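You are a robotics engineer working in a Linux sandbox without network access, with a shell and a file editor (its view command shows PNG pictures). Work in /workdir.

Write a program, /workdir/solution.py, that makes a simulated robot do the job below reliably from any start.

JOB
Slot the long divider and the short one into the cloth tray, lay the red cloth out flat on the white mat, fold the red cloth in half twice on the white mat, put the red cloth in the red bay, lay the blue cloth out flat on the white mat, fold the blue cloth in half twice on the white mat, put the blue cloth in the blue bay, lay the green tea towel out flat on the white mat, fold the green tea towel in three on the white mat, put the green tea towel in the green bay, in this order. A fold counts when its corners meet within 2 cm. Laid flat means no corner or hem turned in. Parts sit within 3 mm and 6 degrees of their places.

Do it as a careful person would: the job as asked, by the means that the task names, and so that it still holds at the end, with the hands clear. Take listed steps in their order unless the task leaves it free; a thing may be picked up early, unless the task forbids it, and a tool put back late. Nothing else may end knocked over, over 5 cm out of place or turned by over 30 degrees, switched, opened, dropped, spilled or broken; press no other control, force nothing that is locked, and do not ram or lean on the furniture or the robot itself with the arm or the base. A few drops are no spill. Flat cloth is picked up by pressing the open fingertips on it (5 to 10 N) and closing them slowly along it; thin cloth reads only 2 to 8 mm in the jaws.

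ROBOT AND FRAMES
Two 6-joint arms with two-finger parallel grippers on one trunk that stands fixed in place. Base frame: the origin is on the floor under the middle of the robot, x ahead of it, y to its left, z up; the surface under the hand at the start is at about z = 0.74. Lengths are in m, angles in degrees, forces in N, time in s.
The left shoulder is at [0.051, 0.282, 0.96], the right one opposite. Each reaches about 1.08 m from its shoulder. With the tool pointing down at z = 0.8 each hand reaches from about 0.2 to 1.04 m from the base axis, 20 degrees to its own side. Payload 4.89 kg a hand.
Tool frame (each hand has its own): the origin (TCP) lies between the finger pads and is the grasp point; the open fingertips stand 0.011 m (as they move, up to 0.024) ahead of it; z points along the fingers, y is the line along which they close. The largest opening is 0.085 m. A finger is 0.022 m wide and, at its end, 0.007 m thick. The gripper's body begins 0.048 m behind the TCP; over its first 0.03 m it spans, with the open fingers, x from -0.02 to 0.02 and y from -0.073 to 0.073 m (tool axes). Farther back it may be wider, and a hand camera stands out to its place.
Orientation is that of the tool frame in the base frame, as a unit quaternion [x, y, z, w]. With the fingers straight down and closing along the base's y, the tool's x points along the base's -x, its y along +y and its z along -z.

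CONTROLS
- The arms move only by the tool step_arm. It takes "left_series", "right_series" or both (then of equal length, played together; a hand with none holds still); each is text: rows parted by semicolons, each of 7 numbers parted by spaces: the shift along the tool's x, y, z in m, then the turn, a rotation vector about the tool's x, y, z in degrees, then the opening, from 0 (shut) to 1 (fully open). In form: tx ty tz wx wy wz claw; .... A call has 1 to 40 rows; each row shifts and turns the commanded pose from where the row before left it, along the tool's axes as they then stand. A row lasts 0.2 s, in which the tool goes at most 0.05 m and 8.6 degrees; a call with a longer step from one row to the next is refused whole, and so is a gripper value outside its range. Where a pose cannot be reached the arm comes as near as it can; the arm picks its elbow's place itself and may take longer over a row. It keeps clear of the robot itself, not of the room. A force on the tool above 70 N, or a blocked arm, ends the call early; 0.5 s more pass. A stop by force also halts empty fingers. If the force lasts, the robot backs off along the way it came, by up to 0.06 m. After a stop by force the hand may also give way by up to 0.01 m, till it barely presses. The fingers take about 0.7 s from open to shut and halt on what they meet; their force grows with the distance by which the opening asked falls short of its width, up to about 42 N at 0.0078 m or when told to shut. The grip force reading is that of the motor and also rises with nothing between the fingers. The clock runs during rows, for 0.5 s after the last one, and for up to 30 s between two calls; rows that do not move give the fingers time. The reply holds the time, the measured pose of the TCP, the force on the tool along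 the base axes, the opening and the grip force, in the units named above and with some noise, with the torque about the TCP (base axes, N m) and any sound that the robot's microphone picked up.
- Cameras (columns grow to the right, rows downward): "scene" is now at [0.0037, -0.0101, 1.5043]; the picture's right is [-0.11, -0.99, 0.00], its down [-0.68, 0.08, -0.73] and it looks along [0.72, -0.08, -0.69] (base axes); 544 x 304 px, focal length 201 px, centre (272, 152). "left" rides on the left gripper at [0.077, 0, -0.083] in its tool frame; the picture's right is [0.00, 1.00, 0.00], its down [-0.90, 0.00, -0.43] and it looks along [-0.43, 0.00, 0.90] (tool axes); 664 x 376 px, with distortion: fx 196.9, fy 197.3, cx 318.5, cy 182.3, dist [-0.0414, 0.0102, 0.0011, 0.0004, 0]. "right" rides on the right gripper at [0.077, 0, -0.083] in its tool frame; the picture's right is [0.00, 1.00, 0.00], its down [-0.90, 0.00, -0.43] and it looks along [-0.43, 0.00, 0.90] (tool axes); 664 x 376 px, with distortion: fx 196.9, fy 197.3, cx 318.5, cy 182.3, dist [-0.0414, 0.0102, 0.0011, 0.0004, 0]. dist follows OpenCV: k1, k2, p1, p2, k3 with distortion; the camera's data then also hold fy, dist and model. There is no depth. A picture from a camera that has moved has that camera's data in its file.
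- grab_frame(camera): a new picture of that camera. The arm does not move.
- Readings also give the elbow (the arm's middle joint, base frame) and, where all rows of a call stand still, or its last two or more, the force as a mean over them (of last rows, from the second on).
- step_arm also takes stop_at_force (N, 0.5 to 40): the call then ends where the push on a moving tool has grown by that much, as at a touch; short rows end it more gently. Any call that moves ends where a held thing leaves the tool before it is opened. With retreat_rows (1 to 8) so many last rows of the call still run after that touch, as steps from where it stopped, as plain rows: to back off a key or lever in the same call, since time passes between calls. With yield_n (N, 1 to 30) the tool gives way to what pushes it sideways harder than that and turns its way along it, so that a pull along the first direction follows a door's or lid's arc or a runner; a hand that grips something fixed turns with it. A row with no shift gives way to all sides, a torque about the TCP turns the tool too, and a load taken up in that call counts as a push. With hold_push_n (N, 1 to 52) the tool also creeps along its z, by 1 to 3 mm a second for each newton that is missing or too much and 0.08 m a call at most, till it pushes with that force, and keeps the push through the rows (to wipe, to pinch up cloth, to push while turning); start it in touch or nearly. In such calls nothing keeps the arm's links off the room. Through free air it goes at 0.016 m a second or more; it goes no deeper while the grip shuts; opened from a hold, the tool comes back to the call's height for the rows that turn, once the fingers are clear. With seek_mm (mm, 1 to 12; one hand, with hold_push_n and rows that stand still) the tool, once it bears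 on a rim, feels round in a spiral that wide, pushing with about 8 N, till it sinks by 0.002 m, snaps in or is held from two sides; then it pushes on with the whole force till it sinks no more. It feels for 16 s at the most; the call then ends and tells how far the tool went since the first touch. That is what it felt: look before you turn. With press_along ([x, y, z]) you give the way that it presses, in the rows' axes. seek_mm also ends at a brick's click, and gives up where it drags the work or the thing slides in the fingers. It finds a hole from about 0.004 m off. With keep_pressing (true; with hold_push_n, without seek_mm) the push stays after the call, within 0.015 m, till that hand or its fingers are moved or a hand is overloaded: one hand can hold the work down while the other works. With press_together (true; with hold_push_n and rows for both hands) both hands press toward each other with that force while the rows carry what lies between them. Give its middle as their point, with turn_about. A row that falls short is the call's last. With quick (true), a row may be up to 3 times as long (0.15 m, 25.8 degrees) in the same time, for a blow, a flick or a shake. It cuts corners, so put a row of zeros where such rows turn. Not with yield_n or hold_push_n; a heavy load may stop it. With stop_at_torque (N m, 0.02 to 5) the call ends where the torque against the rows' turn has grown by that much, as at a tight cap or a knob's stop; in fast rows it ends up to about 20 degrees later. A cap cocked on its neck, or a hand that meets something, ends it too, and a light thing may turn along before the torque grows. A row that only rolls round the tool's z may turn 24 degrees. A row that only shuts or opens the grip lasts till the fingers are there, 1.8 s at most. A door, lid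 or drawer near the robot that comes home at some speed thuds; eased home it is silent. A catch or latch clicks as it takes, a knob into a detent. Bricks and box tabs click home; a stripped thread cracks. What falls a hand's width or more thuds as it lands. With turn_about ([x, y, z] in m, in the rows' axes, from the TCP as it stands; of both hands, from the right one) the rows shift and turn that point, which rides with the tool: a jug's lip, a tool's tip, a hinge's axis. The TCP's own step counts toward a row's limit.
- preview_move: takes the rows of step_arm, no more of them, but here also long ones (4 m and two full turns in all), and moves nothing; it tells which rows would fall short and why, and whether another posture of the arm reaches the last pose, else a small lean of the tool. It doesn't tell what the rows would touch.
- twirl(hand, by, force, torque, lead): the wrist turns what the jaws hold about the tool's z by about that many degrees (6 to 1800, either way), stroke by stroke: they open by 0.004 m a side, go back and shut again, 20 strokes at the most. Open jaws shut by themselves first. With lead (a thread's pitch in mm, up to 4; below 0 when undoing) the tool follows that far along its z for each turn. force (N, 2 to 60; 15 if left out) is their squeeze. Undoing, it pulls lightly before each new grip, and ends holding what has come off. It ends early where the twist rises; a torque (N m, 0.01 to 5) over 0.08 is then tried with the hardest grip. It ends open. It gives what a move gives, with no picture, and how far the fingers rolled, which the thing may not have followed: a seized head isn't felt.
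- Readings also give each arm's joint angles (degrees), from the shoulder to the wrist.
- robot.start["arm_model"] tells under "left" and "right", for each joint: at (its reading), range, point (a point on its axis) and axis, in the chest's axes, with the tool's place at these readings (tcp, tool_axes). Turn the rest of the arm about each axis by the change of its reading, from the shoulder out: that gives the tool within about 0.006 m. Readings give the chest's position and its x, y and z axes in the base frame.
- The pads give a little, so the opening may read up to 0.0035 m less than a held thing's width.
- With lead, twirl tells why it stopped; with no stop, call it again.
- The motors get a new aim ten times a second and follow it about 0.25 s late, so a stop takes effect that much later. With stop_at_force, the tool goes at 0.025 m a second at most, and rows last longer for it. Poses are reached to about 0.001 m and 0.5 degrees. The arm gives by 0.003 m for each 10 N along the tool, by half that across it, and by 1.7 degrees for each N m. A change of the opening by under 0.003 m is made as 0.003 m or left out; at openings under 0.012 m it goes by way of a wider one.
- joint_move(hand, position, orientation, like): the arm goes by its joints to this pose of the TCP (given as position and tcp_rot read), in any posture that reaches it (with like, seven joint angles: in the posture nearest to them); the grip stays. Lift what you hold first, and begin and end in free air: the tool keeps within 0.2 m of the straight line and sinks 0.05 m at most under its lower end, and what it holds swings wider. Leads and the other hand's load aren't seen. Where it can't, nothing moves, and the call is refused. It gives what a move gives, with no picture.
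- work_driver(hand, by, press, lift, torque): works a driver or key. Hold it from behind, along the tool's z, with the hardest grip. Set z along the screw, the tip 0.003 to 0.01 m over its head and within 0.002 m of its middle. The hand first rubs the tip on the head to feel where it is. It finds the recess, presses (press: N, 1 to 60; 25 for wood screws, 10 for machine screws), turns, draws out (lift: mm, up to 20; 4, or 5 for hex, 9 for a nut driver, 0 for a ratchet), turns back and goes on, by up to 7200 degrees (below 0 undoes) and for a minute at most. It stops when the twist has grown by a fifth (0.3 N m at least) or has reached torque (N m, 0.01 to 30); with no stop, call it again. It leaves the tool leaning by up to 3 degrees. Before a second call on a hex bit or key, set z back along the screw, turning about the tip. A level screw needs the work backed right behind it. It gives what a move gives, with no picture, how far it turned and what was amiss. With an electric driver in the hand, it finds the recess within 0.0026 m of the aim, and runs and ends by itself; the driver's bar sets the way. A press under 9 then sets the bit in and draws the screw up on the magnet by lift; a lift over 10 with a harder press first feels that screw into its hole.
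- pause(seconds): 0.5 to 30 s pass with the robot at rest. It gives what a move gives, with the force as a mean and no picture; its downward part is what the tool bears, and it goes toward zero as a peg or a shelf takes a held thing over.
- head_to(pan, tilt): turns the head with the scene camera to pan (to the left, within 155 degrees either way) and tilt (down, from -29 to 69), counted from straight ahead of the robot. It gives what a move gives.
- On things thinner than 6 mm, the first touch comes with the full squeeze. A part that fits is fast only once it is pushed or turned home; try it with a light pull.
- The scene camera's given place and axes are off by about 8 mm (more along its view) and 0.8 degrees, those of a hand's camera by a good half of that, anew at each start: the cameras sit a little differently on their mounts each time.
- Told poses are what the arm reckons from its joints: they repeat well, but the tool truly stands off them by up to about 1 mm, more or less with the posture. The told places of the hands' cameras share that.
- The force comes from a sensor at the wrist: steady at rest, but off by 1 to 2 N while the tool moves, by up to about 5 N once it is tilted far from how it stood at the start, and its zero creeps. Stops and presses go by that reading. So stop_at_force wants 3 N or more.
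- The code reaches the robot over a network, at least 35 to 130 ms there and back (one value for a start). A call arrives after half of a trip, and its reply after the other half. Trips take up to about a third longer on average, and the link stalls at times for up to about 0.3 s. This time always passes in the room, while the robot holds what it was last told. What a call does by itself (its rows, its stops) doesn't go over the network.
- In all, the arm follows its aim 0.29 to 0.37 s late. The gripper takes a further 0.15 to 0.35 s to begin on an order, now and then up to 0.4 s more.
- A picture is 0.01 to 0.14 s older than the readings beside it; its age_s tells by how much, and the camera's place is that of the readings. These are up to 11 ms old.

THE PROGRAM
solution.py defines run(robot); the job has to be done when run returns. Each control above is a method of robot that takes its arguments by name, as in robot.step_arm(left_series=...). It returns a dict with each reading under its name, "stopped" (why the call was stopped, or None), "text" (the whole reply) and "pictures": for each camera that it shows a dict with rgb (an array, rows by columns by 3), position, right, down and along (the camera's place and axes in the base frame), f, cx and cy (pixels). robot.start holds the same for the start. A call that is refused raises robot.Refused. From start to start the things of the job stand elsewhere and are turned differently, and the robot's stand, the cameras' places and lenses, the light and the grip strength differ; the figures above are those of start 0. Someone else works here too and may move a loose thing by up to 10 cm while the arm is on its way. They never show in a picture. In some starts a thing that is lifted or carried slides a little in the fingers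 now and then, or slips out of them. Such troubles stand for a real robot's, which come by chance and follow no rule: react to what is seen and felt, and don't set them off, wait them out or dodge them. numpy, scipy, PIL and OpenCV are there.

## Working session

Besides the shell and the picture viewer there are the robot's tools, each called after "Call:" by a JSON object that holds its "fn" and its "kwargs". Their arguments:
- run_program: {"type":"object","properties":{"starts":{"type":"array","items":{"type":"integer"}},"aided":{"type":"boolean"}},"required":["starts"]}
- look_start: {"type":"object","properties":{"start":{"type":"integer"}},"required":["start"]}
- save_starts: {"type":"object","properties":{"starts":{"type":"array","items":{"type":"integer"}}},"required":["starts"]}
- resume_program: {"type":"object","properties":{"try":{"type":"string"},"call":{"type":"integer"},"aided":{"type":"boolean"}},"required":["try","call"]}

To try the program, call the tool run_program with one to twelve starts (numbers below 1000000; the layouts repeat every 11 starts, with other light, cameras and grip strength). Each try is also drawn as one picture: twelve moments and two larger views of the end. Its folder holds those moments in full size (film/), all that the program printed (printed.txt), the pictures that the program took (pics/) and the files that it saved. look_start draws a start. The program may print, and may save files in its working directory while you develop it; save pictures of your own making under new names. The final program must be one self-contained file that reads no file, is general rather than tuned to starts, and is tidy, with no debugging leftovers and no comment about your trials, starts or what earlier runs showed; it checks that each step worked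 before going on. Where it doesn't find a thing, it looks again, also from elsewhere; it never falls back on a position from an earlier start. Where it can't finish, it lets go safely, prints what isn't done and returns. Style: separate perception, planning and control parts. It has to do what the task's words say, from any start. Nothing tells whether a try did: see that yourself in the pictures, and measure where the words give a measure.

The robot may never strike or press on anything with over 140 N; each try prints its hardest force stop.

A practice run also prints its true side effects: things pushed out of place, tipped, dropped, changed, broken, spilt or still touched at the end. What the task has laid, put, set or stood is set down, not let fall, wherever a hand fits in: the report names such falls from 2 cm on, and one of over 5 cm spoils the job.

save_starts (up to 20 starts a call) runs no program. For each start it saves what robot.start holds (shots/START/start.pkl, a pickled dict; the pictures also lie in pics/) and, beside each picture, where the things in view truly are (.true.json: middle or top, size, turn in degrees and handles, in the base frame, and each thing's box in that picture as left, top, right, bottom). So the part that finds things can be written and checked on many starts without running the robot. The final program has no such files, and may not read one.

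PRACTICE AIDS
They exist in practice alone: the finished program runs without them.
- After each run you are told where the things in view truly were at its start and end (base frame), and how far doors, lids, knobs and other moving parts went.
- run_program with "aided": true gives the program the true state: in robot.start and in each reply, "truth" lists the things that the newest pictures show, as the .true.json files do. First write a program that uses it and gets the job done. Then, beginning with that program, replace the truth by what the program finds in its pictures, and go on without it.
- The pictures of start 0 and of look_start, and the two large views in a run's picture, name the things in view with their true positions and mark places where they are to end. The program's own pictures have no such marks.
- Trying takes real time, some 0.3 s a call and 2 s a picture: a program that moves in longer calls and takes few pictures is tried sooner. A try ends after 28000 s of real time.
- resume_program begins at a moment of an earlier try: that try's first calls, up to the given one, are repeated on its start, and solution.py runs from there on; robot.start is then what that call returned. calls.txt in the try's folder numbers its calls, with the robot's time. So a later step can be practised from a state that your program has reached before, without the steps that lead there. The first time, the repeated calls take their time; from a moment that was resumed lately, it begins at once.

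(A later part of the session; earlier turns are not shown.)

View /workdir/v/all_left.png

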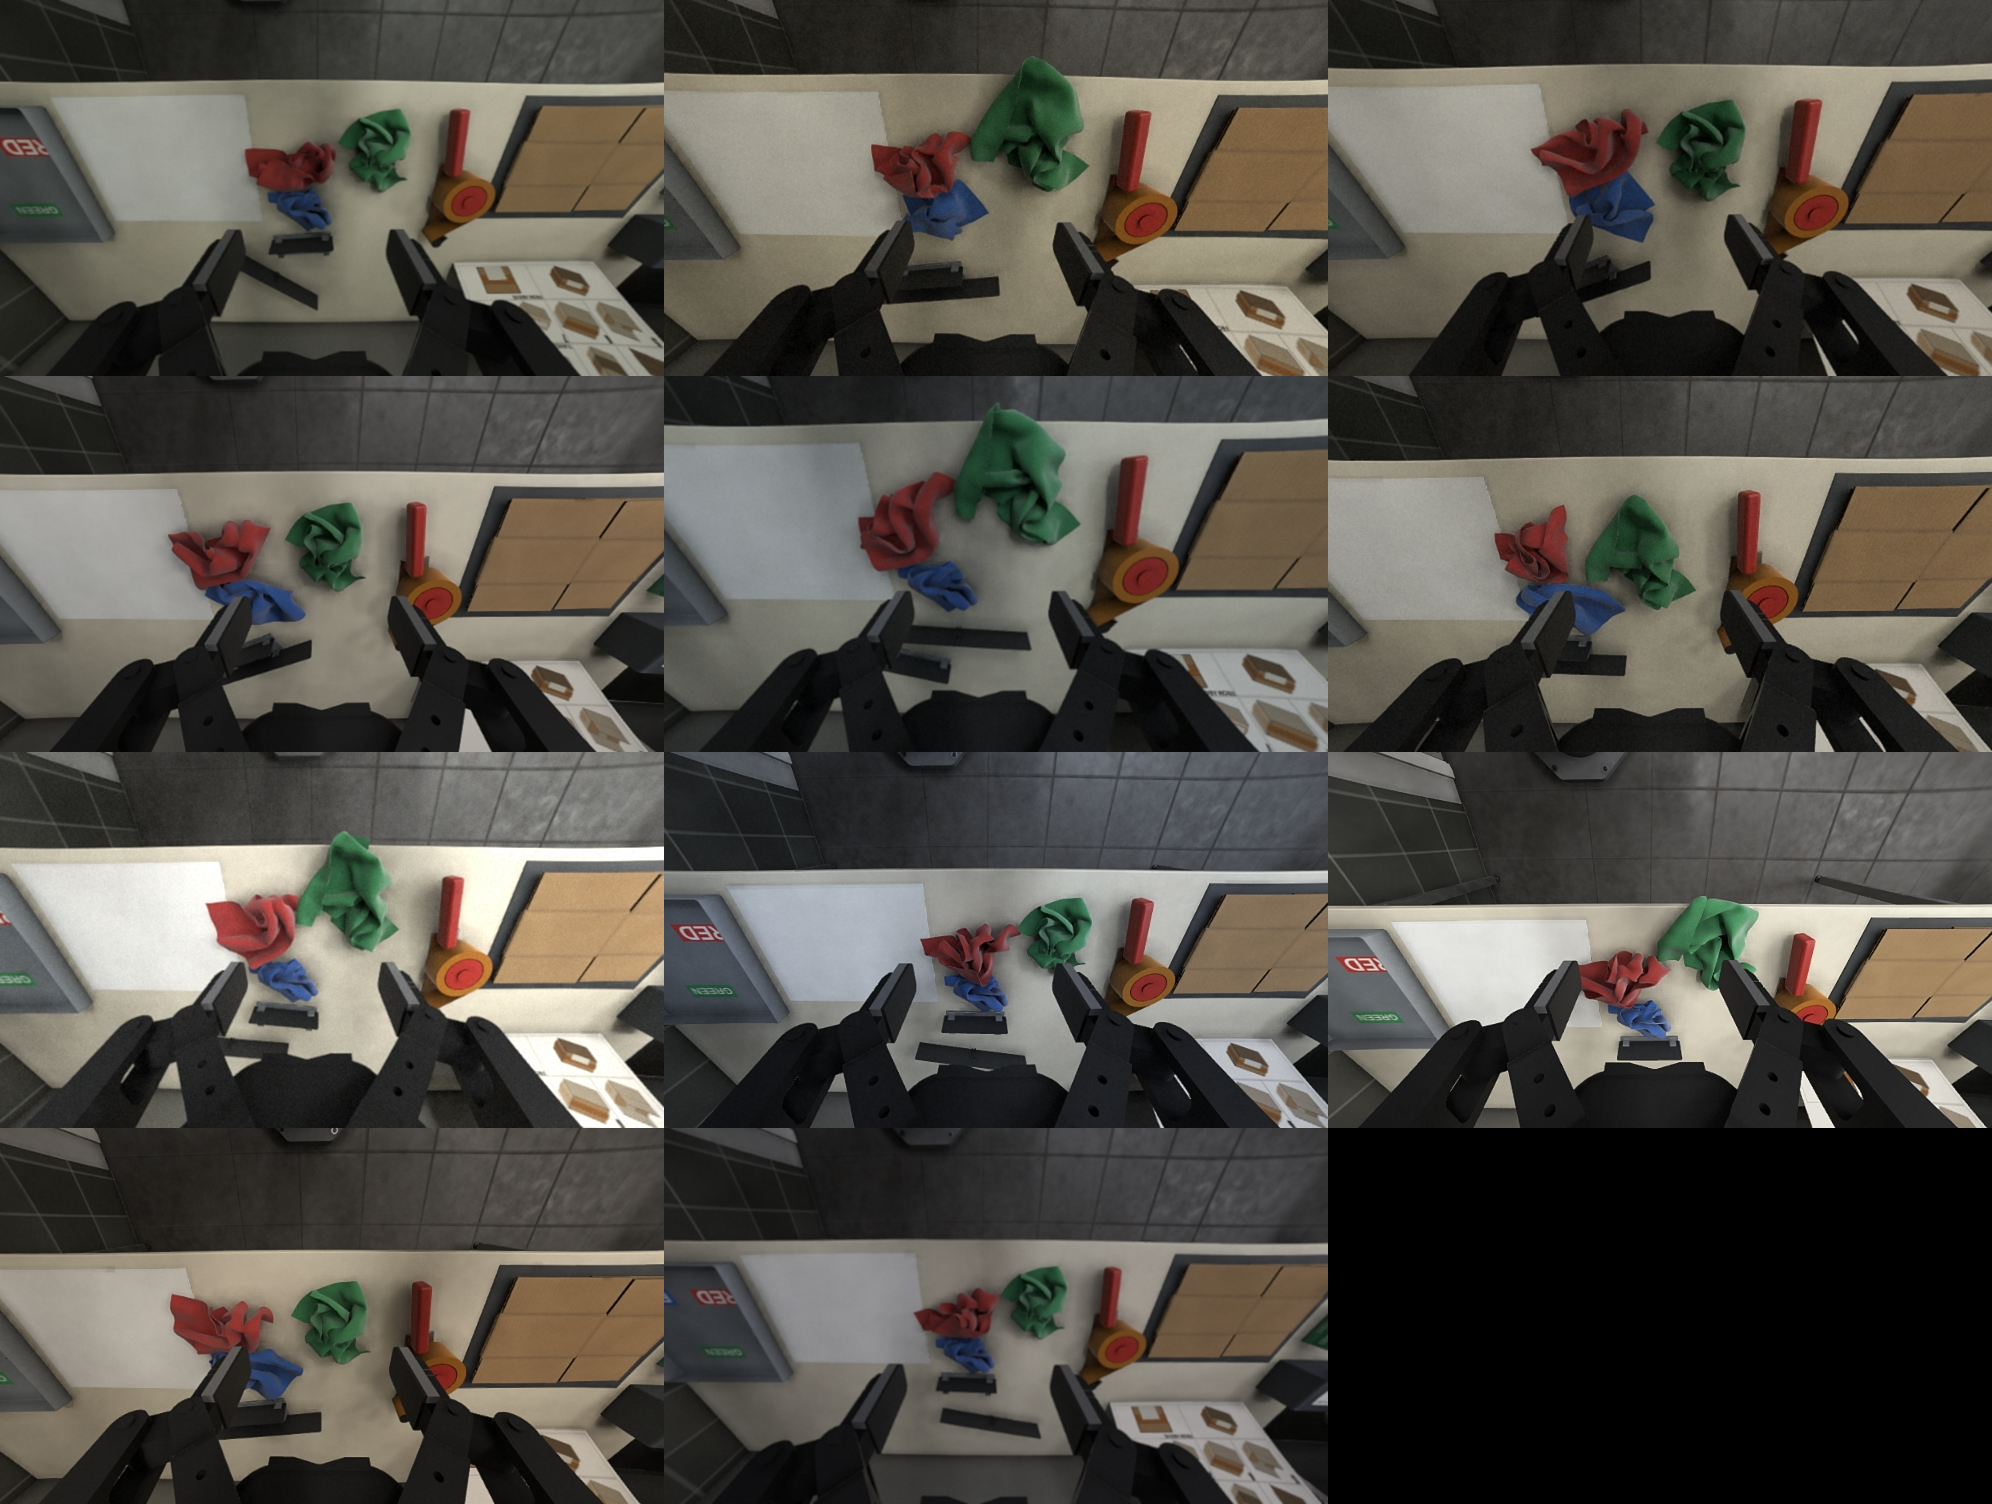

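View /workdir/v/all_right.png

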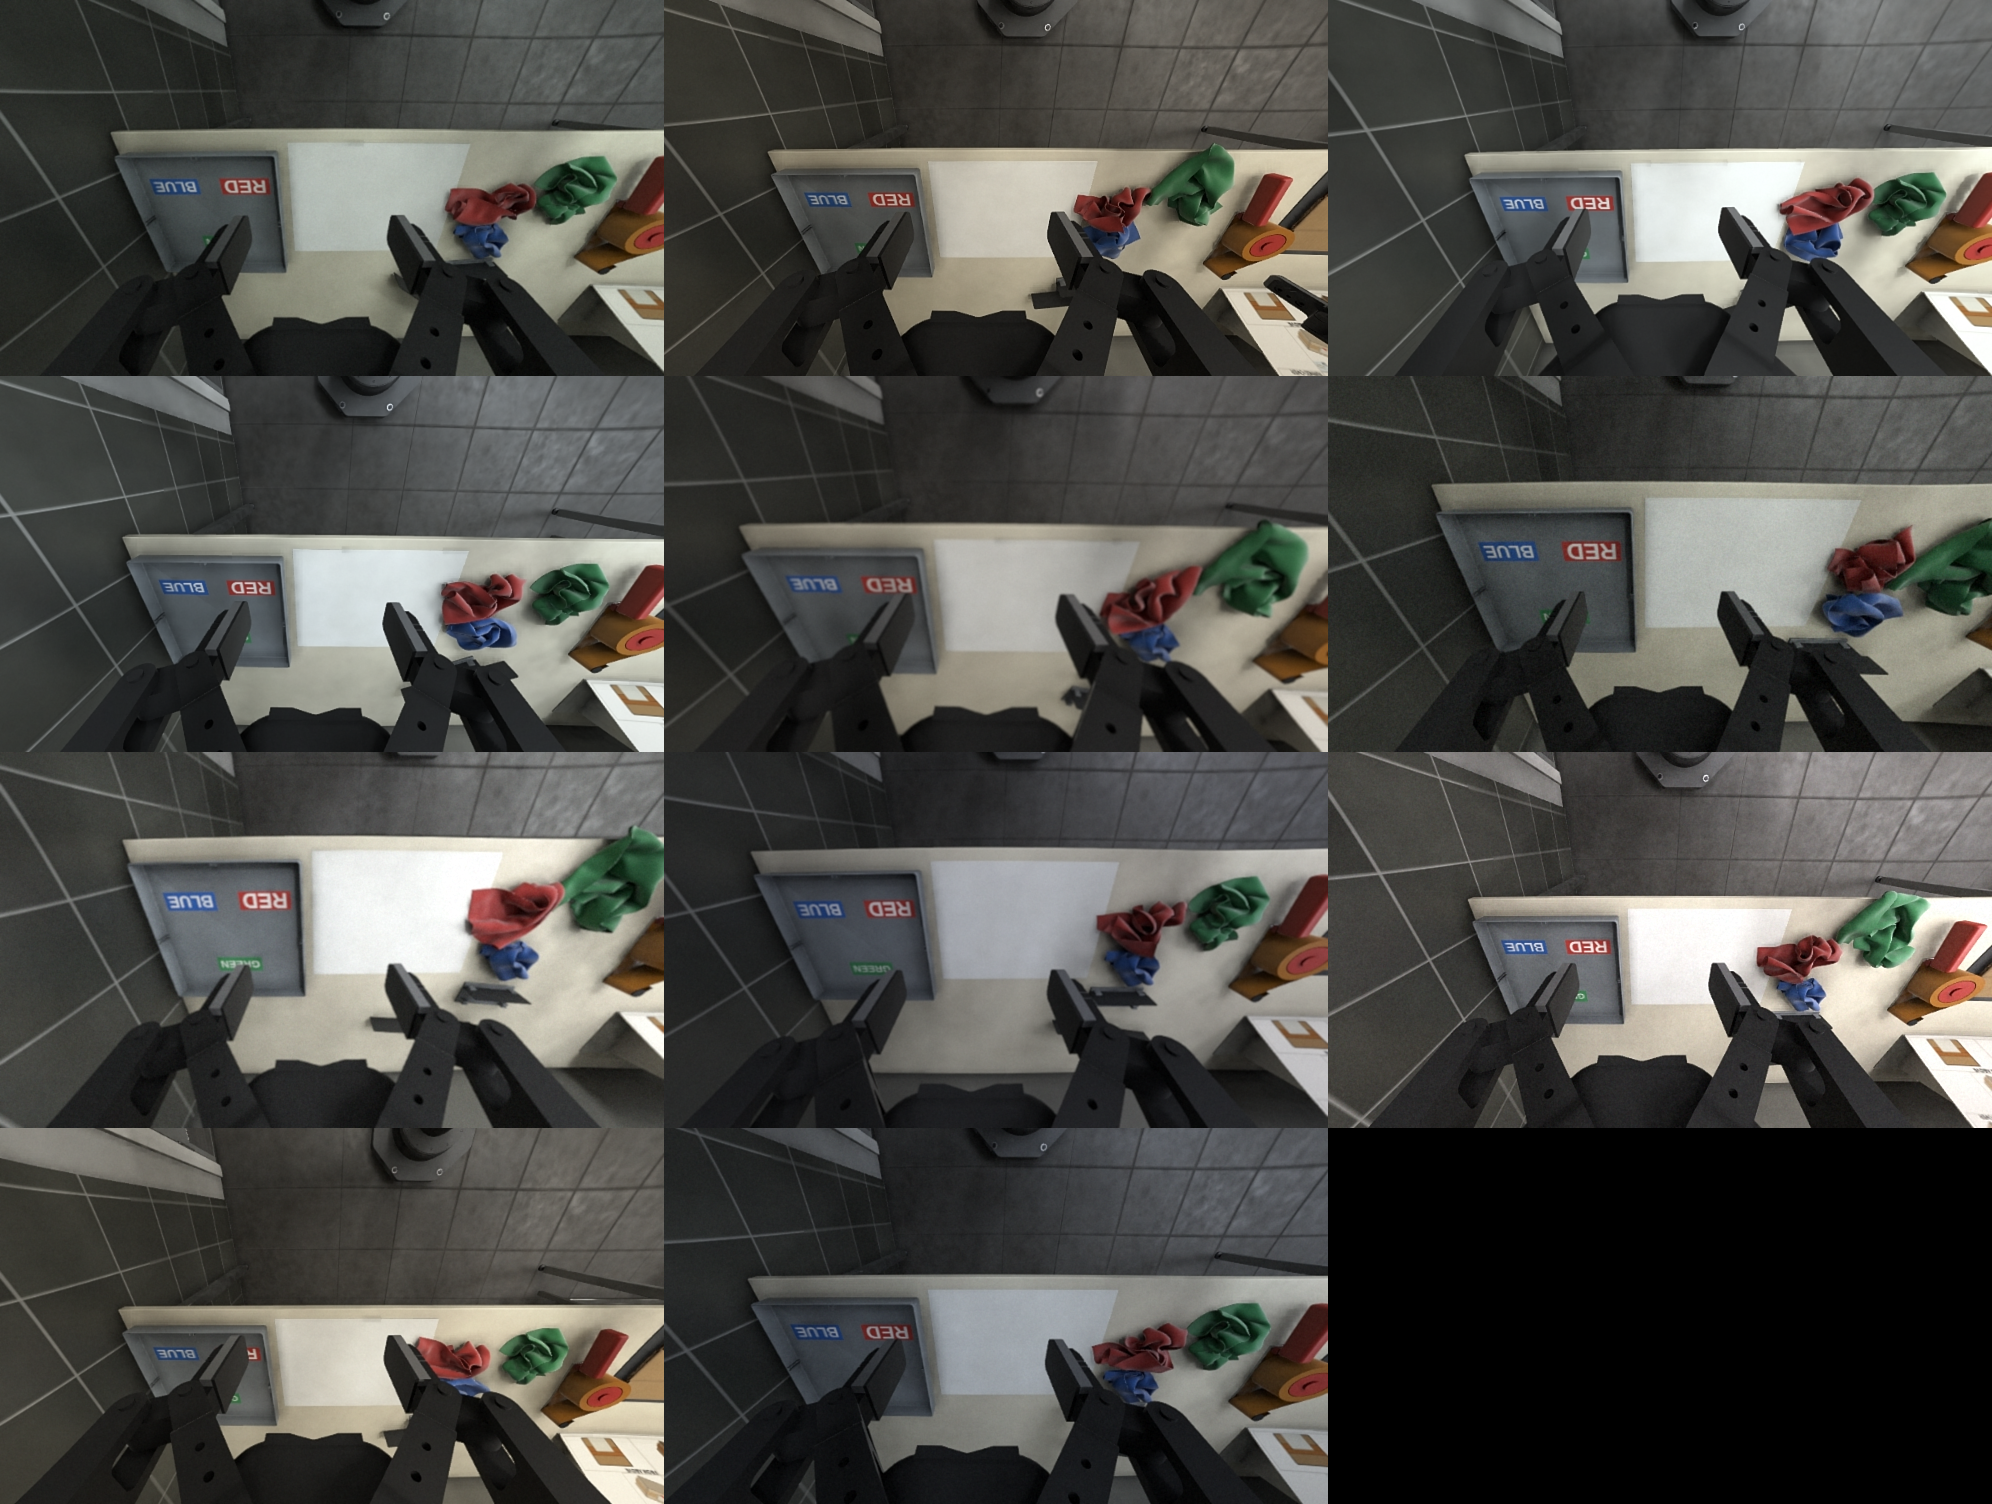

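View /workdir/v/all_scene.png

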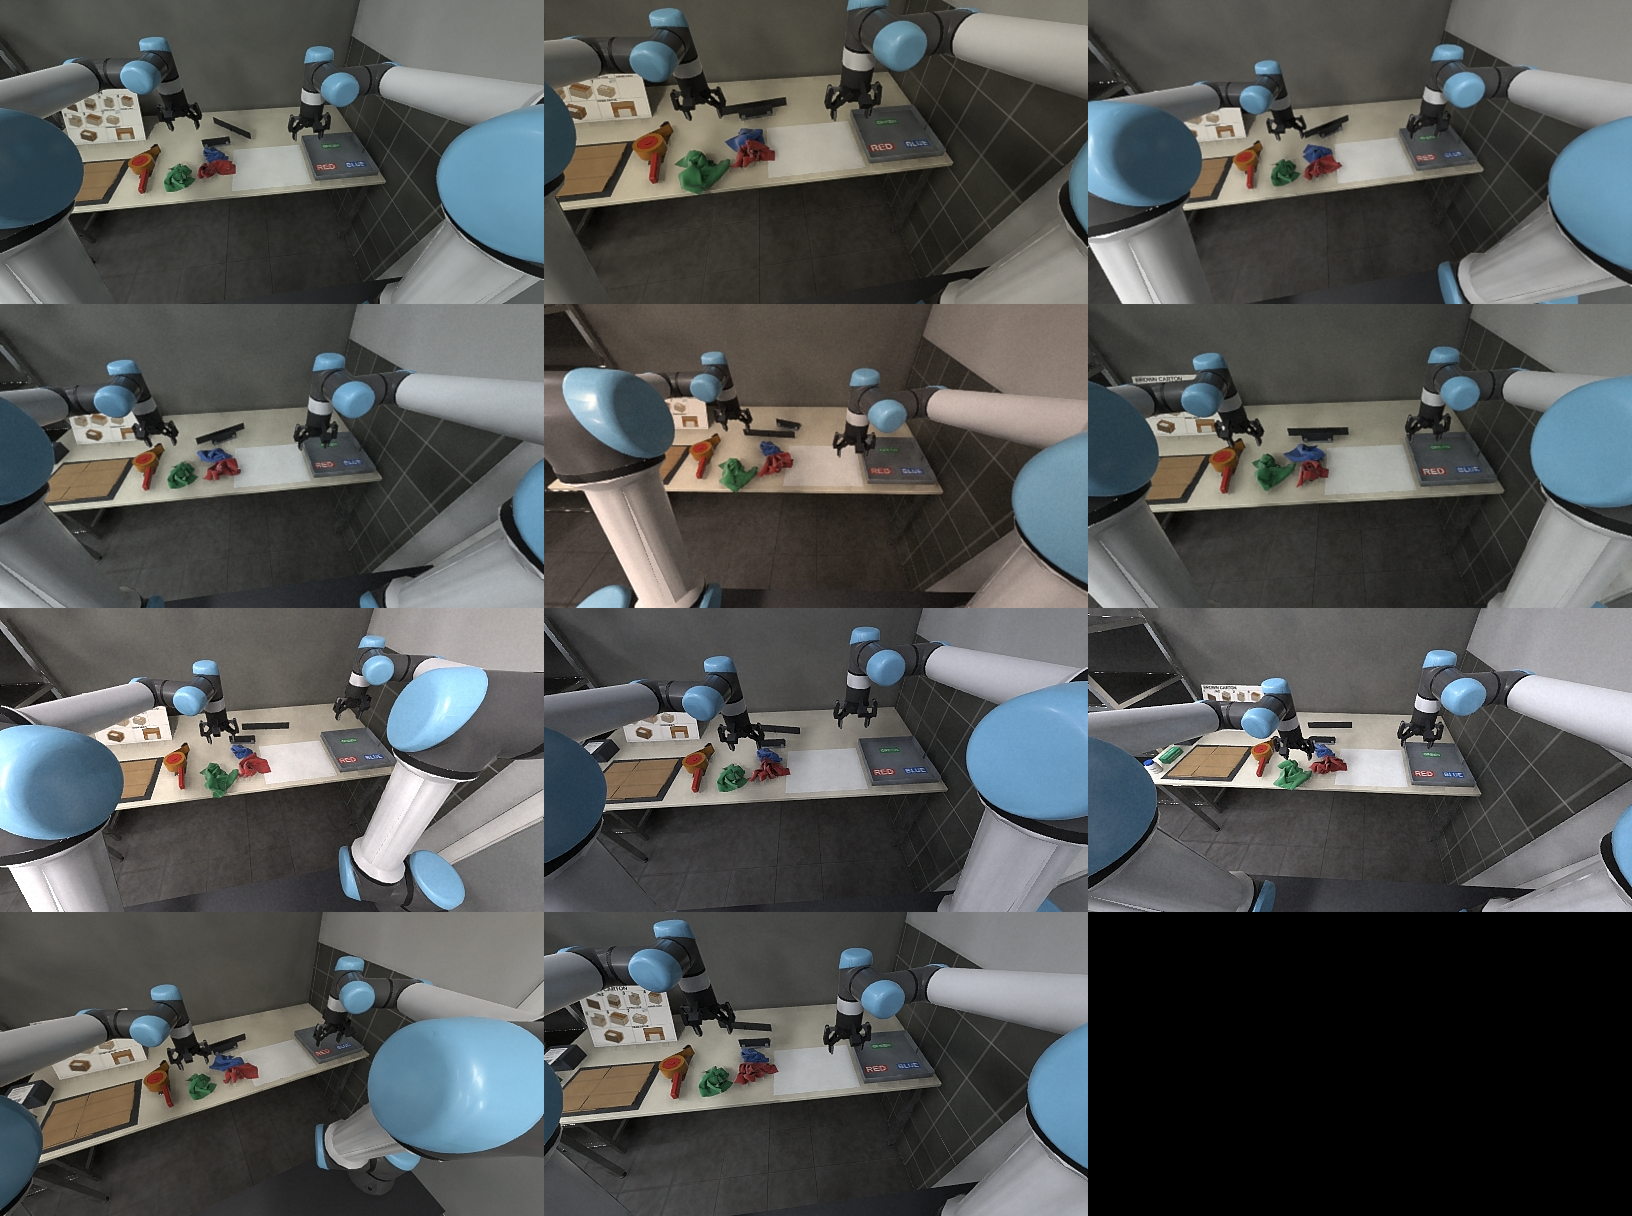

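```bash
mkdir -p /workdir/dev && cd /workdir && cat > dev/base0.py <<'EOF'
import time, pickle
import numpy as np, cv2
from scipy.spatial.transform import Rotation as Rot

def down(yaw=0.0, pitch=0.0):
    """Tool pointing down, turned by yaw about the vertical; pitch>0 swings the fingers away from the camera side."""
    R0=np.diag([-1.0,1,-1])
    return Rot.from_euler('z',yaw,degrees=True).as_matrix()@Rot.from_euler('y',-pitch,degrees=True).as_matrix()@R0

class Bot:
    def __init__(s,robot):
        s.r=robot; s.last=robot.start; s.grip={h:min(1,robot.start[h+'_opening']/0.085) for h in('left','right')}
        s.n=0
    def pose(s,h):
        return np.array(s.last[h+'_position']),Rot.from_quat(s.last[h+'_tcp_rot']).as_matrix()
    def call(s,name,**k):
        t=time.time(); c=s.last['clock']
        r=getattr(s.r,name)(**k); s.n+=1
        if name!='preview_move':
            s.last={**s.last,**r}
        print(f'[{s.n}] {name} real {time.time()-t:.1f}s clock {c}->{s.last["clock"]} stopped={r.get("stopped")} pics={list(r.get("pictures",{}))}',flush=True)
        return r
    def rows(s,h,way,n=None,step=0.045,ang=8.0):
        p,R=s.pose(h); out=[]
        for (q,Q,g) in way:
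            q=np.array(q,float)
            rv=Rot.from_matrix(R.T@Q).as_rotvec(degrees=True)
            m=n or max(1,int(np.ceil(max(np.linalg.norm(q-p)/step,np.linalg.norm(rv)/ang))))
            d=(q-p)/m
            for i in range(m):
                out.append([*(R.T@d),*(rv/m),g]); R=R@Rot.from_rotvec(rv/m,degrees=True).as_matrix()
            p=q; s.grip[h]=g
        return out
    def fmt(s,rows): return '; '.join(' '.join(f'{v:.5f}' for v in r) for r in rows)
    def go(s,h,way,n=None,step=0.045,**k):
        rows=s.rows(h,way,n,step)
        for i in range(0,len(rows),40):
            r=s.call('step_arm',**{h+'_series':s.fmt(rows[i:i+40])},**k)
        return r
    def grab(s,c):
        return s.call('grab_frame',camera=c)
EOF
cat dev/base0.py > solution.py; cat >> solution.py <<'EOF'

def run(robot):
    b=Bot(robot)
    print(robot.start.get('truth'))
    r=b.go('right',[([0.72,-0.45,0.98],down(0,-20),1)])
    print(r['text']); print(r.keys())
    r=b.grab('right'); print(r['text']); print(r.keys())
    b.go('right',[([0.72,-0.45,0.85],down(0,0),1)]); b.grab('right')
    b.go('right',[([0.77,-0.50,0.83],down(-90,0),1)]); b.grab('right')
    b.go('right',[([0.77,-0.38,0.83],down(90,0),1)]); b.grab('right')
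    b.go('right',[([0.68,-0.45,0.83],down(0,-20),1)]); b.grab('right')
    b.go('left',[([0.93,0.15,0.88],down(0,0),1)]); b.grab('left')
    b.go('left',[([0.97,0.15,0.86],down(-90,0),1)]); b.grab('left')
    r=b.call('preview_move',left_series='0 0.3 0 0 0 0 1'); print(r)
    r=b.call('pause',seconds=3); print(r['text'])
    b.go('left',[([0.75,0.21,0.88],down(0,-10),1)]); r=b.grab('left')
    print(r.get('truth'))
EOF
```

```text
(no output)
```

Call:
{"fn": "run_program", "kwargs": {"starts": [5], "aided": true}}

```text
start 5: the program ran to its end; ended at 27 s after 18 calls; force stops 0; side effects: none; picture: runs/002_start5/film.png
truly, at the start (base frame, m): long divider middle [0.984, 0.158, 0.771], turned -92.0 degrees; short divider middle [0.94, 0.16, 0.771], turned -92.0 degrees; red cloth middle [0.719, 0.172, 0.759], its own corners [[0.639, 0.229, 0.741], [0.685, 0.151, 0.741], [0.685, 0.099, 0.743], [0.734, 0.131, 0.786]], 20% lying open; white mat top [0.74, -0.08, 0.742], turned -90.0 degrees; red bay top [0.692, -0.37, 0.744], turned -90.0 degrees; blue cloth middle [0.825, 0.197, 0.759], its own corners [[0.859, 0.17, 0.741], [0.796, 0.126, 0.741], [0.876, 0.153, 0.771], [0.856, 0.305, 0.741]], 31% lying open; blue bay top [0.692, -0.53, 0.744], turned -90.0 degrees; green tea towel middle [0.745, 0.355, 0.757], its own corners [[0.807, 0.461, 0.741], [0.788, 0.353, 0.741], [0.783, 0.287, 0.743], [0.66, 0.357, 0.741]], 28% lying open; green bay top [0.851, -0.45, 0.744], turned -90.0 degrees; red tape gun middle [0.764, 0.554, 0.769], turned 10.0 degrees; cloth tray middle [0.77, -0.45, 0.757], turned -90.0 degrees; divider stand middle [0.962, 0.159, 0.751], turned -92.0 degrees
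truly, at the end (base frame, m): long divider middle [0.984, 0.158, 0.771], turned -92.0 degrees; short divider middle [0.94, 0.16, 0.771], turned -92.0 degrees; red cloth middle [0.719, 0.172, 0.759], its own corners [[0.639, 0.229, 0.741], [0.685, 0.151, 0.741], [0.685, 0.099, 0.743], [0.734, 0.131, 0.786]], 20% lying open; white mat top [0.74, -0.08, 0.742], turned -90.0 degrees; red bay top [0.692, -0.37, 0.744], turned -90.0 degrees; blue cloth middle [0.825, 0.197, 0.759], its own corners [[0.859, 0.17, 0.741], [0.796, 0.126, 0.741], [0.876, 0.153, 0.771], [0.856, 0.305, 0.741]], 31% lying open; blue bay top [0.692, -0.53, 0.744], turned -90.0 degrees; green tea towel middle [0.745, 0.355, 0.757], its own corners [[0.807, 0.461, 0.741], [0.788, 0.353, 0.741], [0.783, 0.287, 0.743], [0.66, 0.357, 0.741]], 28% lying open; green bay top [0.851, -0.45, 0.744], turned -90.0 degrees; cloth tray middle [0.77, -0.45, 0.757], turned -90.0 degrees; divider stand middle [0.962, 0.159, 0.751], turned -92.0 degrees; red tape gun middle [0.764, 0.554, 0.769], turned 10.0 degrees
opening: 0.0851
right_grasp_force: 0.0
right_joint angles: [-13.4, 37.9, 0.0, 83.6, 102.1, 94.5, -12.6]
right_elbow: [0.316, -0.4739, 1.2949]
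chest position: [-0.0001, 0.0001, 0.9599]
chest axes: [[1.0, 0.0, 0.0], [0.0, 1.0, 0.0], [0.0, 0.0, 1.0]]
head pan, tilt: [-2.6, 43.8]
hardest press of base, trunk or arm so far: 66 N
stops so far: 1
[17] step_arm real 1.4s clock 24.8->26.8 stopped=None pics=[]
[18] grab_frame real 0.7s clock 26.8->26.8 stopped=None pics=['left']
[{'name': 'long divider', 'centre': [0.984, 0.158, 0.771], 'size': [0.314, 0.013, 0.05], 'yaw': -92.0, 'tilt': 0, 'foot_top_z': [0.746, 0.796]}, {'name': 'short divider', 'centre': [0.94, 0.16, 0.771], 'size': [0.158, 0.003, 0.05], 'yaw': -92.0, 'tilt': 0, 'foot_top_z': [0.746, 0.796]}, {'name': 'red cloth', 'centre': [0.719, 0.172, 0.759], 'corners': [[0.639, 0.229, 0.741], [0.685, 0.099, 0.743], [0.731, 0.098, 0.749], [0.768, 0.218, 0.754]], 'top_z': 0.795, 'own_corners': [[0.639, 0.229, 0.741], [0.685, 0.151, 0.741], [0.685, 0.099, 0.743], [0.734, 0.131, 0.786]], 'lies_open': 0.2}, {'name': 'white mat', 'top': [0.74, -0.08, 0.742], 'size': [0.38, 0.29], 'yaw': -90.0}, {'name': 'red bay', 'top': [0.692, -0.37, 0.744], 'size': [0.156, 0.159], 'yaw': -90.0}, {'name': 'blue cloth', 'centre': [0.825, 0.197, 0.759], 'corners': [[0.847, 0.319, 0.751], [0.773, 0.196, 0.766], [0.816, 0.114, 0.758], [0.907, 0.226, 0.757]], 'top_z': 0.79, 'own_corners': [[0.859, 0.17, 0.741], [0.796, 0.126, 0.741], [0.876, 0.153, 0.771], [0.856, 0.305, 0.741]], 'lies_open': 0.31}, {'name': 'blue bay', 'top': [0.692, -0.53, 0.744], 'size': [0.156, 0.159], 'yaw': -90.0}, {'name': 'green tea towel', 'centre': [0.745, 0.355, 0.757], 'corners': [[0.807, 0.461, 0.741], [0.623, 0.344, 0.751], [0.774, 0.249, 0.744], [0.834, 0.406, 0.743]], 'top_z': 0.794, 'own_corners': [[0.807, 0.461, 0.741], [0.788, 0.353, 0.741], [0.783, 0.287, 0.743], [0.66, 0.357, 0.741]], 'lies_open': 0.28},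 {'name': 'green bay', 'top': [0.851, -0.45, 0.744], 'size': [0.316, 0.151], 'yaw': -90.0}, {'name': 'cloth tray', 'centre': [0.77, -0.45, 0.757], 'size': [0.322, 0.32, 0.035], 'yaw': -90.0, 'tilt': 0, 'foot_top_z': [0.74, 0.775]}, {'name': 'divider stand', 'centre': [0.962, 0.159, 0.751], 'size': [0.15, 0.07, 0.022], 'yaw': -92.0, 'tilt': 0, 'foot_top_z': [0.74, 0.762]}, {'name': 'red tape gun', 'centre': [0.764, 0.554, 0.769], 'size': [0.307, 0.125, 0.058], 'yaw': 10.0, 'tilt': 0, 'foot_top_z': [0.74, 0.798], 'handles': [[0.675, 0.521, 0.769]]}]
```

```bash
cd /workdir; ls -R runs | head -60; cut -c1-400 runs/002_start5/printed.txt | head -120; cut -c1-200 runs/002_start5/calls.txt
```

```text
runs:
002_start5

runs/002_start5:
calls.txt
film
film.png
pics
printed.txt
solution.py

runs/002_start5/film:
00_0s.png
01_0s.png
02_8s.png
03_8s.png
04_13s.png
05_13s.png
06_19s.png
07_19s.png
08_25s.png
09_25s.png
10_27s.png
11_27s.png

runs/002_start5/pics:
000_left.json
000_left.png
000_right.json
000_right.png
000_scene.json
000_scene.png
002_right.json
002_right.png
004_right.json
004_right.png
007_right.json
007_right.png
010_right.json
010_right.png
012_right.json
012_right.png
015_left.json
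015_left.png
017_left.json
017_left.png
022_left.json
022_left.png
[{'name': 'long divider', 'centre': [0.984, 0.158, 0.771], 'size': [0.314, 0.013, 0.05], 'yaw': -92.0, 'tilt': 0, 'foot_top_z': [0.746, 0.796]}, {'name': 'short divider', 'centre': [0.94, 0.16, 0.771], 'size': [0.158, 0.003, 0.05], 'yaw': -92.0, 'tilt': 0, 'foot_top_z': [0.746, 0.796]}, {'name': 'red cloth', 'centre': [0.719, 0.172, 0.759], 'corners': [[0.639, 0.229, 0.741], [0.685, 0.099, 0.743],
[1] step_arm real 1.1s clock 0.0->1.8 stopped=None pics=[]
clock: 1.8
left_position: [0.6527, 0.3629, 0.9832]
left_tcp_rot: [0.0, 1.0, 0.0, 0.0]
left_force: [0.0, 0.5, -0.4]
left_ft_torque: [-0.07, 0.0, 0.0]
left_opening: 0.0851
left_grasp_force: 0.1
left_joint angles: [-7.5, 15.7, 0.0, 95.8, 111.5, 90.0, -7.6]
left_elbow: [0.175, 0.4281, 1.369]
right_position: [0.72, -0.4501, 0.9802]
right_tcp_rot: [-0.001, 0.985, 0.001, -0.173]
right_force: [-1.0, 1.0, 1.3]
right_ft_torque: [-0.15, -0.2, 0.04]
right_opening: 0.0851
right_grasp_force: 0.0
right_joint angles: [-12.7, 35.9, 0.0, 63.3, 79.8, 94.2, -12.1]
right_elbow: [0.3051, -0.4681, 1.3041]
right joints allow a turn about the tool's z of: [180.0, -160.0]
chest position: [0.0, -0.0, 0.9599]
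chest axes: [[1.0, 0.0, -0.0001], [0.0, 1.0, 0.0], [0.0001, 0.0, 1.0]]
head pan, tilt: [-2.6, 43.8]
dict_keys(['stopped', 'text', 'clock', 'left_position', 'left_tcp_rot', 'left_force', 'left_ft_torque', 'left_opening', 'left_grasp_force', 'left_joint angles', 'left_elbow', 'right_position', 'right_tcp_rot', 'right_force', 'right_ft_torque', 'right_opening', 'right_grasp_force', 'right_joint angles', 'right_elbow', "right joints allow a turn about the tool's z of", 'chest position', 'chest axes'
[2] grab_frame real 0.8s clock 1.8->1.8 stopped=None pics=['right']
taken
dict_keys(['stopped', 'text', 'taken', 'truth', 'pictures'])
[3] step_arm real 0.9s clock 1.8->3.4 stopped=None pics=[]
[4] grab_frame real 0.8s clock 3.4->3.4 stopped=None pics=['right']
[5] step_arm real 2.4s clock 3.4->7.6 stopped=stopped in row 12 (right hand): the arm was blocked (forearm on something outside); the commanded pose is now the measured one pics=[]
[6] grab_frame real 0.9s clock 7.6->7.6 stopped=None pics=['right']
[7] step_arm real 2.9s clock 7.6->13.0 stopped=None pics=[]
[8] grab_frame real 1.7s clock 13.0->13.0 stopped=None pics=['right']
[9] step_arm real 2.3s clock 13.0->16.4 stopped=None pics=[]
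[10] grab_frame real 0.8s clock 16.4->16.4 stopped=None pics=['right']
[11] step_arm real 1.7s clock 16.4->19.4 stopped=None pics=[]
[12] grab_frame real 1.0s clock 19.4->19.4 stopped=None pics=['left']
[13] step_arm real 0.9s clock 19.4->20.8 stopped=None pics=[]
[14] grab_frame real 0.7s clock 20.8->20.8 stopped=None pics=['left']
[15] preview_move real 0.2s clock 20.8->20.8 stopped=None pics=[]
{'stopped': None, 'text': 'every row is in reach', 'every row is in reach': '', 'truth': [{'name': 'long divider', 'centre': [0.984, 0.158, 0.771], 'size': [0.314, 0.013, 0.05], 'yaw': -92.0, 'tilt': 0, 'foot_top_z': [0.746, 0.796]}, {'name': 'short divider', 'centre': [0.94, 0.16, 0.771], 'size': [0.158, 0.003, 0.05], 'yaw': -92.0, 'tilt': 0, 'foot_top_z': [0.746, 0.796]}, {'name': 'red cloth', '
[16] pause real 2.3s clock 20.8->24.8 stopped=None pics=[]
clock: 24.8
left_position: [0.931, 0.1497, 0.8774]
left_tcp_rot: [0.065, 0.998, -0.001, 0.002]
left_force: [-0.1, 0.1, -0.3]
left_mean force: [-0.2, 0.23, -0.04]
left_ft_torque: [-0.03, -0.02, 0.0]
left_opening: 0.0851
left_grasp_force: 0.2
left_joint angles: [8.8, 78.2, 0.0, 1.2, 79.5, 89.9, 1.2]
left_elbow: [0.4699, 0.3498, 1.0471]
right_position: [0.6796, -0.4495, 0.8298]
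right_tcp_rot: [0.001, 0.985, 0.0, -0.173]
right_force: [-0.5, 0.0, 0.9]
right_mean force: [-0.5, -0.05, 0.92]
right_ft_torque: [0.0, -0.13, -0.02]
right_opening: 0.0851
right_grasp_force: 0.0
right_joint angles: [-13.4, 37.9, 0.0, 83.6, 102.1, 94.5, -12.6]
right_elbow: [0.316, -0.4739, 1.2949]
chest position: [-0.0001, 0.0001, 0.9599]
chest axes: [[1.0, 0.0, 0.0], [0.0, 1.0, 0.0], [0.0, 0.0, 1.0]]
head pan, tilt: [-2.6, 43.8]
hardest press of base, trunk or arm so far: 66 N
stops so far: 1
[17] step_arm real 1.4s clock 24.8->26.8 stopped=None pics=[]
[18] grab_frame real 0.7s clock 26.8->26.8 stopped=None pics=['left']
[{'name': 'long divider', 'centre': [0.984, 0.158, 0.771], 'size': [0.314, 0.013, 0.05], 'yaw': -92.0, 'tilt': 0, 'foot_top_z': [0.746, 0.796]}, {'name': 'short divider', 'centre': [0.94, 0.16, 0.771], 'size': [0.158, 0.003, 0.05], 'yaw': -92.0, 'tilt': 0, 'foot_top_z': [0.746, 0.796]}, {'name': 'red cloth', 'centre': [0.719, 0.172, 0.759], 'corners': [[0.639, 0.229, 0.741], [0.685, 0.099, 0.743],
1 1.8 s step_arm
2 2.0 s grab_frame
3 3.4 s step_arm
4 3.6 s grab_frame
5 7.6 s step_arm
6 7.8 s grab_frame
7 13.0 s step_arm
8 13.1 s grab_frame
9 16.4 s step_arm
10 16.6 s grab_frame
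11 19.4 s step_arm
12 19.5 s grab_frame
13 20.8 s step_arm
14 20.9 s grab_frame
15 21.1 s preview_move
16 24.8 s pause
17 26.8 s step_arm
18 26.9 s grab_frame
```

View /workdir/runs/002_start5/film.png

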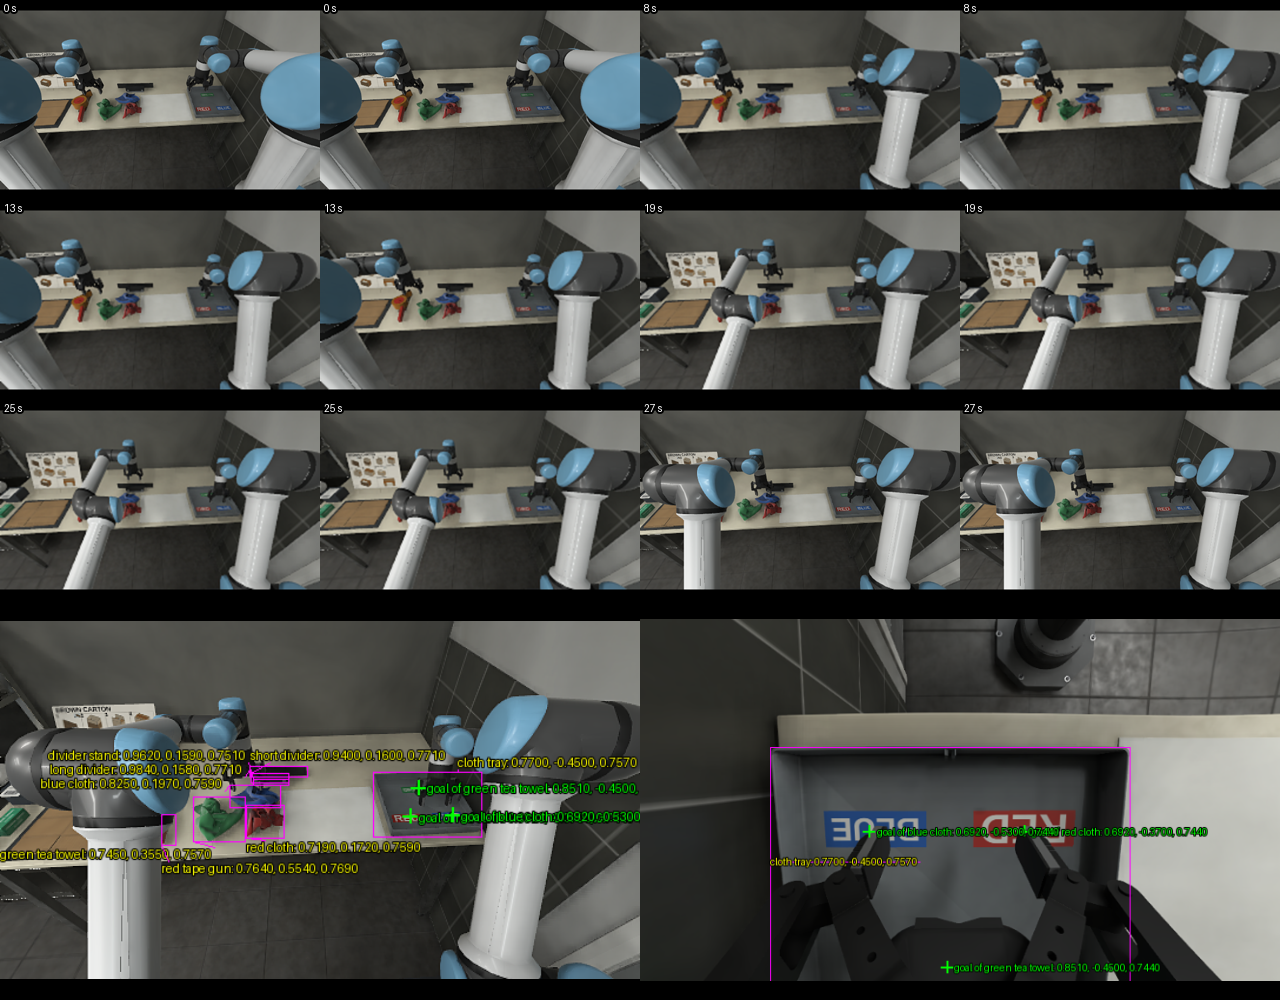

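```bash
cd /workdir; cat > dev/mont.py <<'EOF'
import sys, cv2, numpy as np, os
# usage: mont.py out cols scale gain files...
out,cols,sc,gain=sys.argv[1],int(sys.argv[2]),float(sys.argv[3]),float(sys.argv[4])
ims=[]
for f in sys.argv[5:]:
    im=cv2.imread(f); im=cv2.resize(im,None,fx=sc,fy=sc,interpolation=cv2.INTER_CUBIC if sc>1 else cv2.INTER_AREA)
    im=(255*(im/255.)**(1/gain)).astype(np.uint8)
    cv2.putText(im,os.path.basename(f)[:-4],(3,14),0,0.5,(0,255,255),1); ims.append(im)
H=max(i.shape[0] for i in ims);W=max(i.shape[1] for i in ims)
ims=[cv2.copyMakeBorder(i,0,H-i.shape[0],0,W-i.shape[1],0) for i in ims]
while len(ims)%cols: ims.append(ims[0]*0)
cv2.imwrite(out,np.vstack([np.hstack(ims[r:r+cols]) for r in range(0,len(ims),cols)]))
EOF
P=runs/002_start5/pics; python3 dev/mont.py v/a.png 2 1.4 1.5 $P/002_right.png $P/004_right.png $P/007_right.png $P/010_right.png $P/012_right.png $P/015_left.png $P/017_left.png $P/022_left.png; cat $P/007_right.json
```

```text
{"position": [0.7568, -0.4015, 0.9151], "right": [0.9926, 0.1213, 0.0016], "down": [0.1086, -0.8952, 0.4322], "along": [0.0539, -0.4288, -0.9018], "f": 196.9, "cx": 318.5, "cy": 182.3, "fy": 197.3, "dist": [-0.0414, 0.0102, 0.0011, 0.0004, 0], "model": "radial", "age_s": 0.026}
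```

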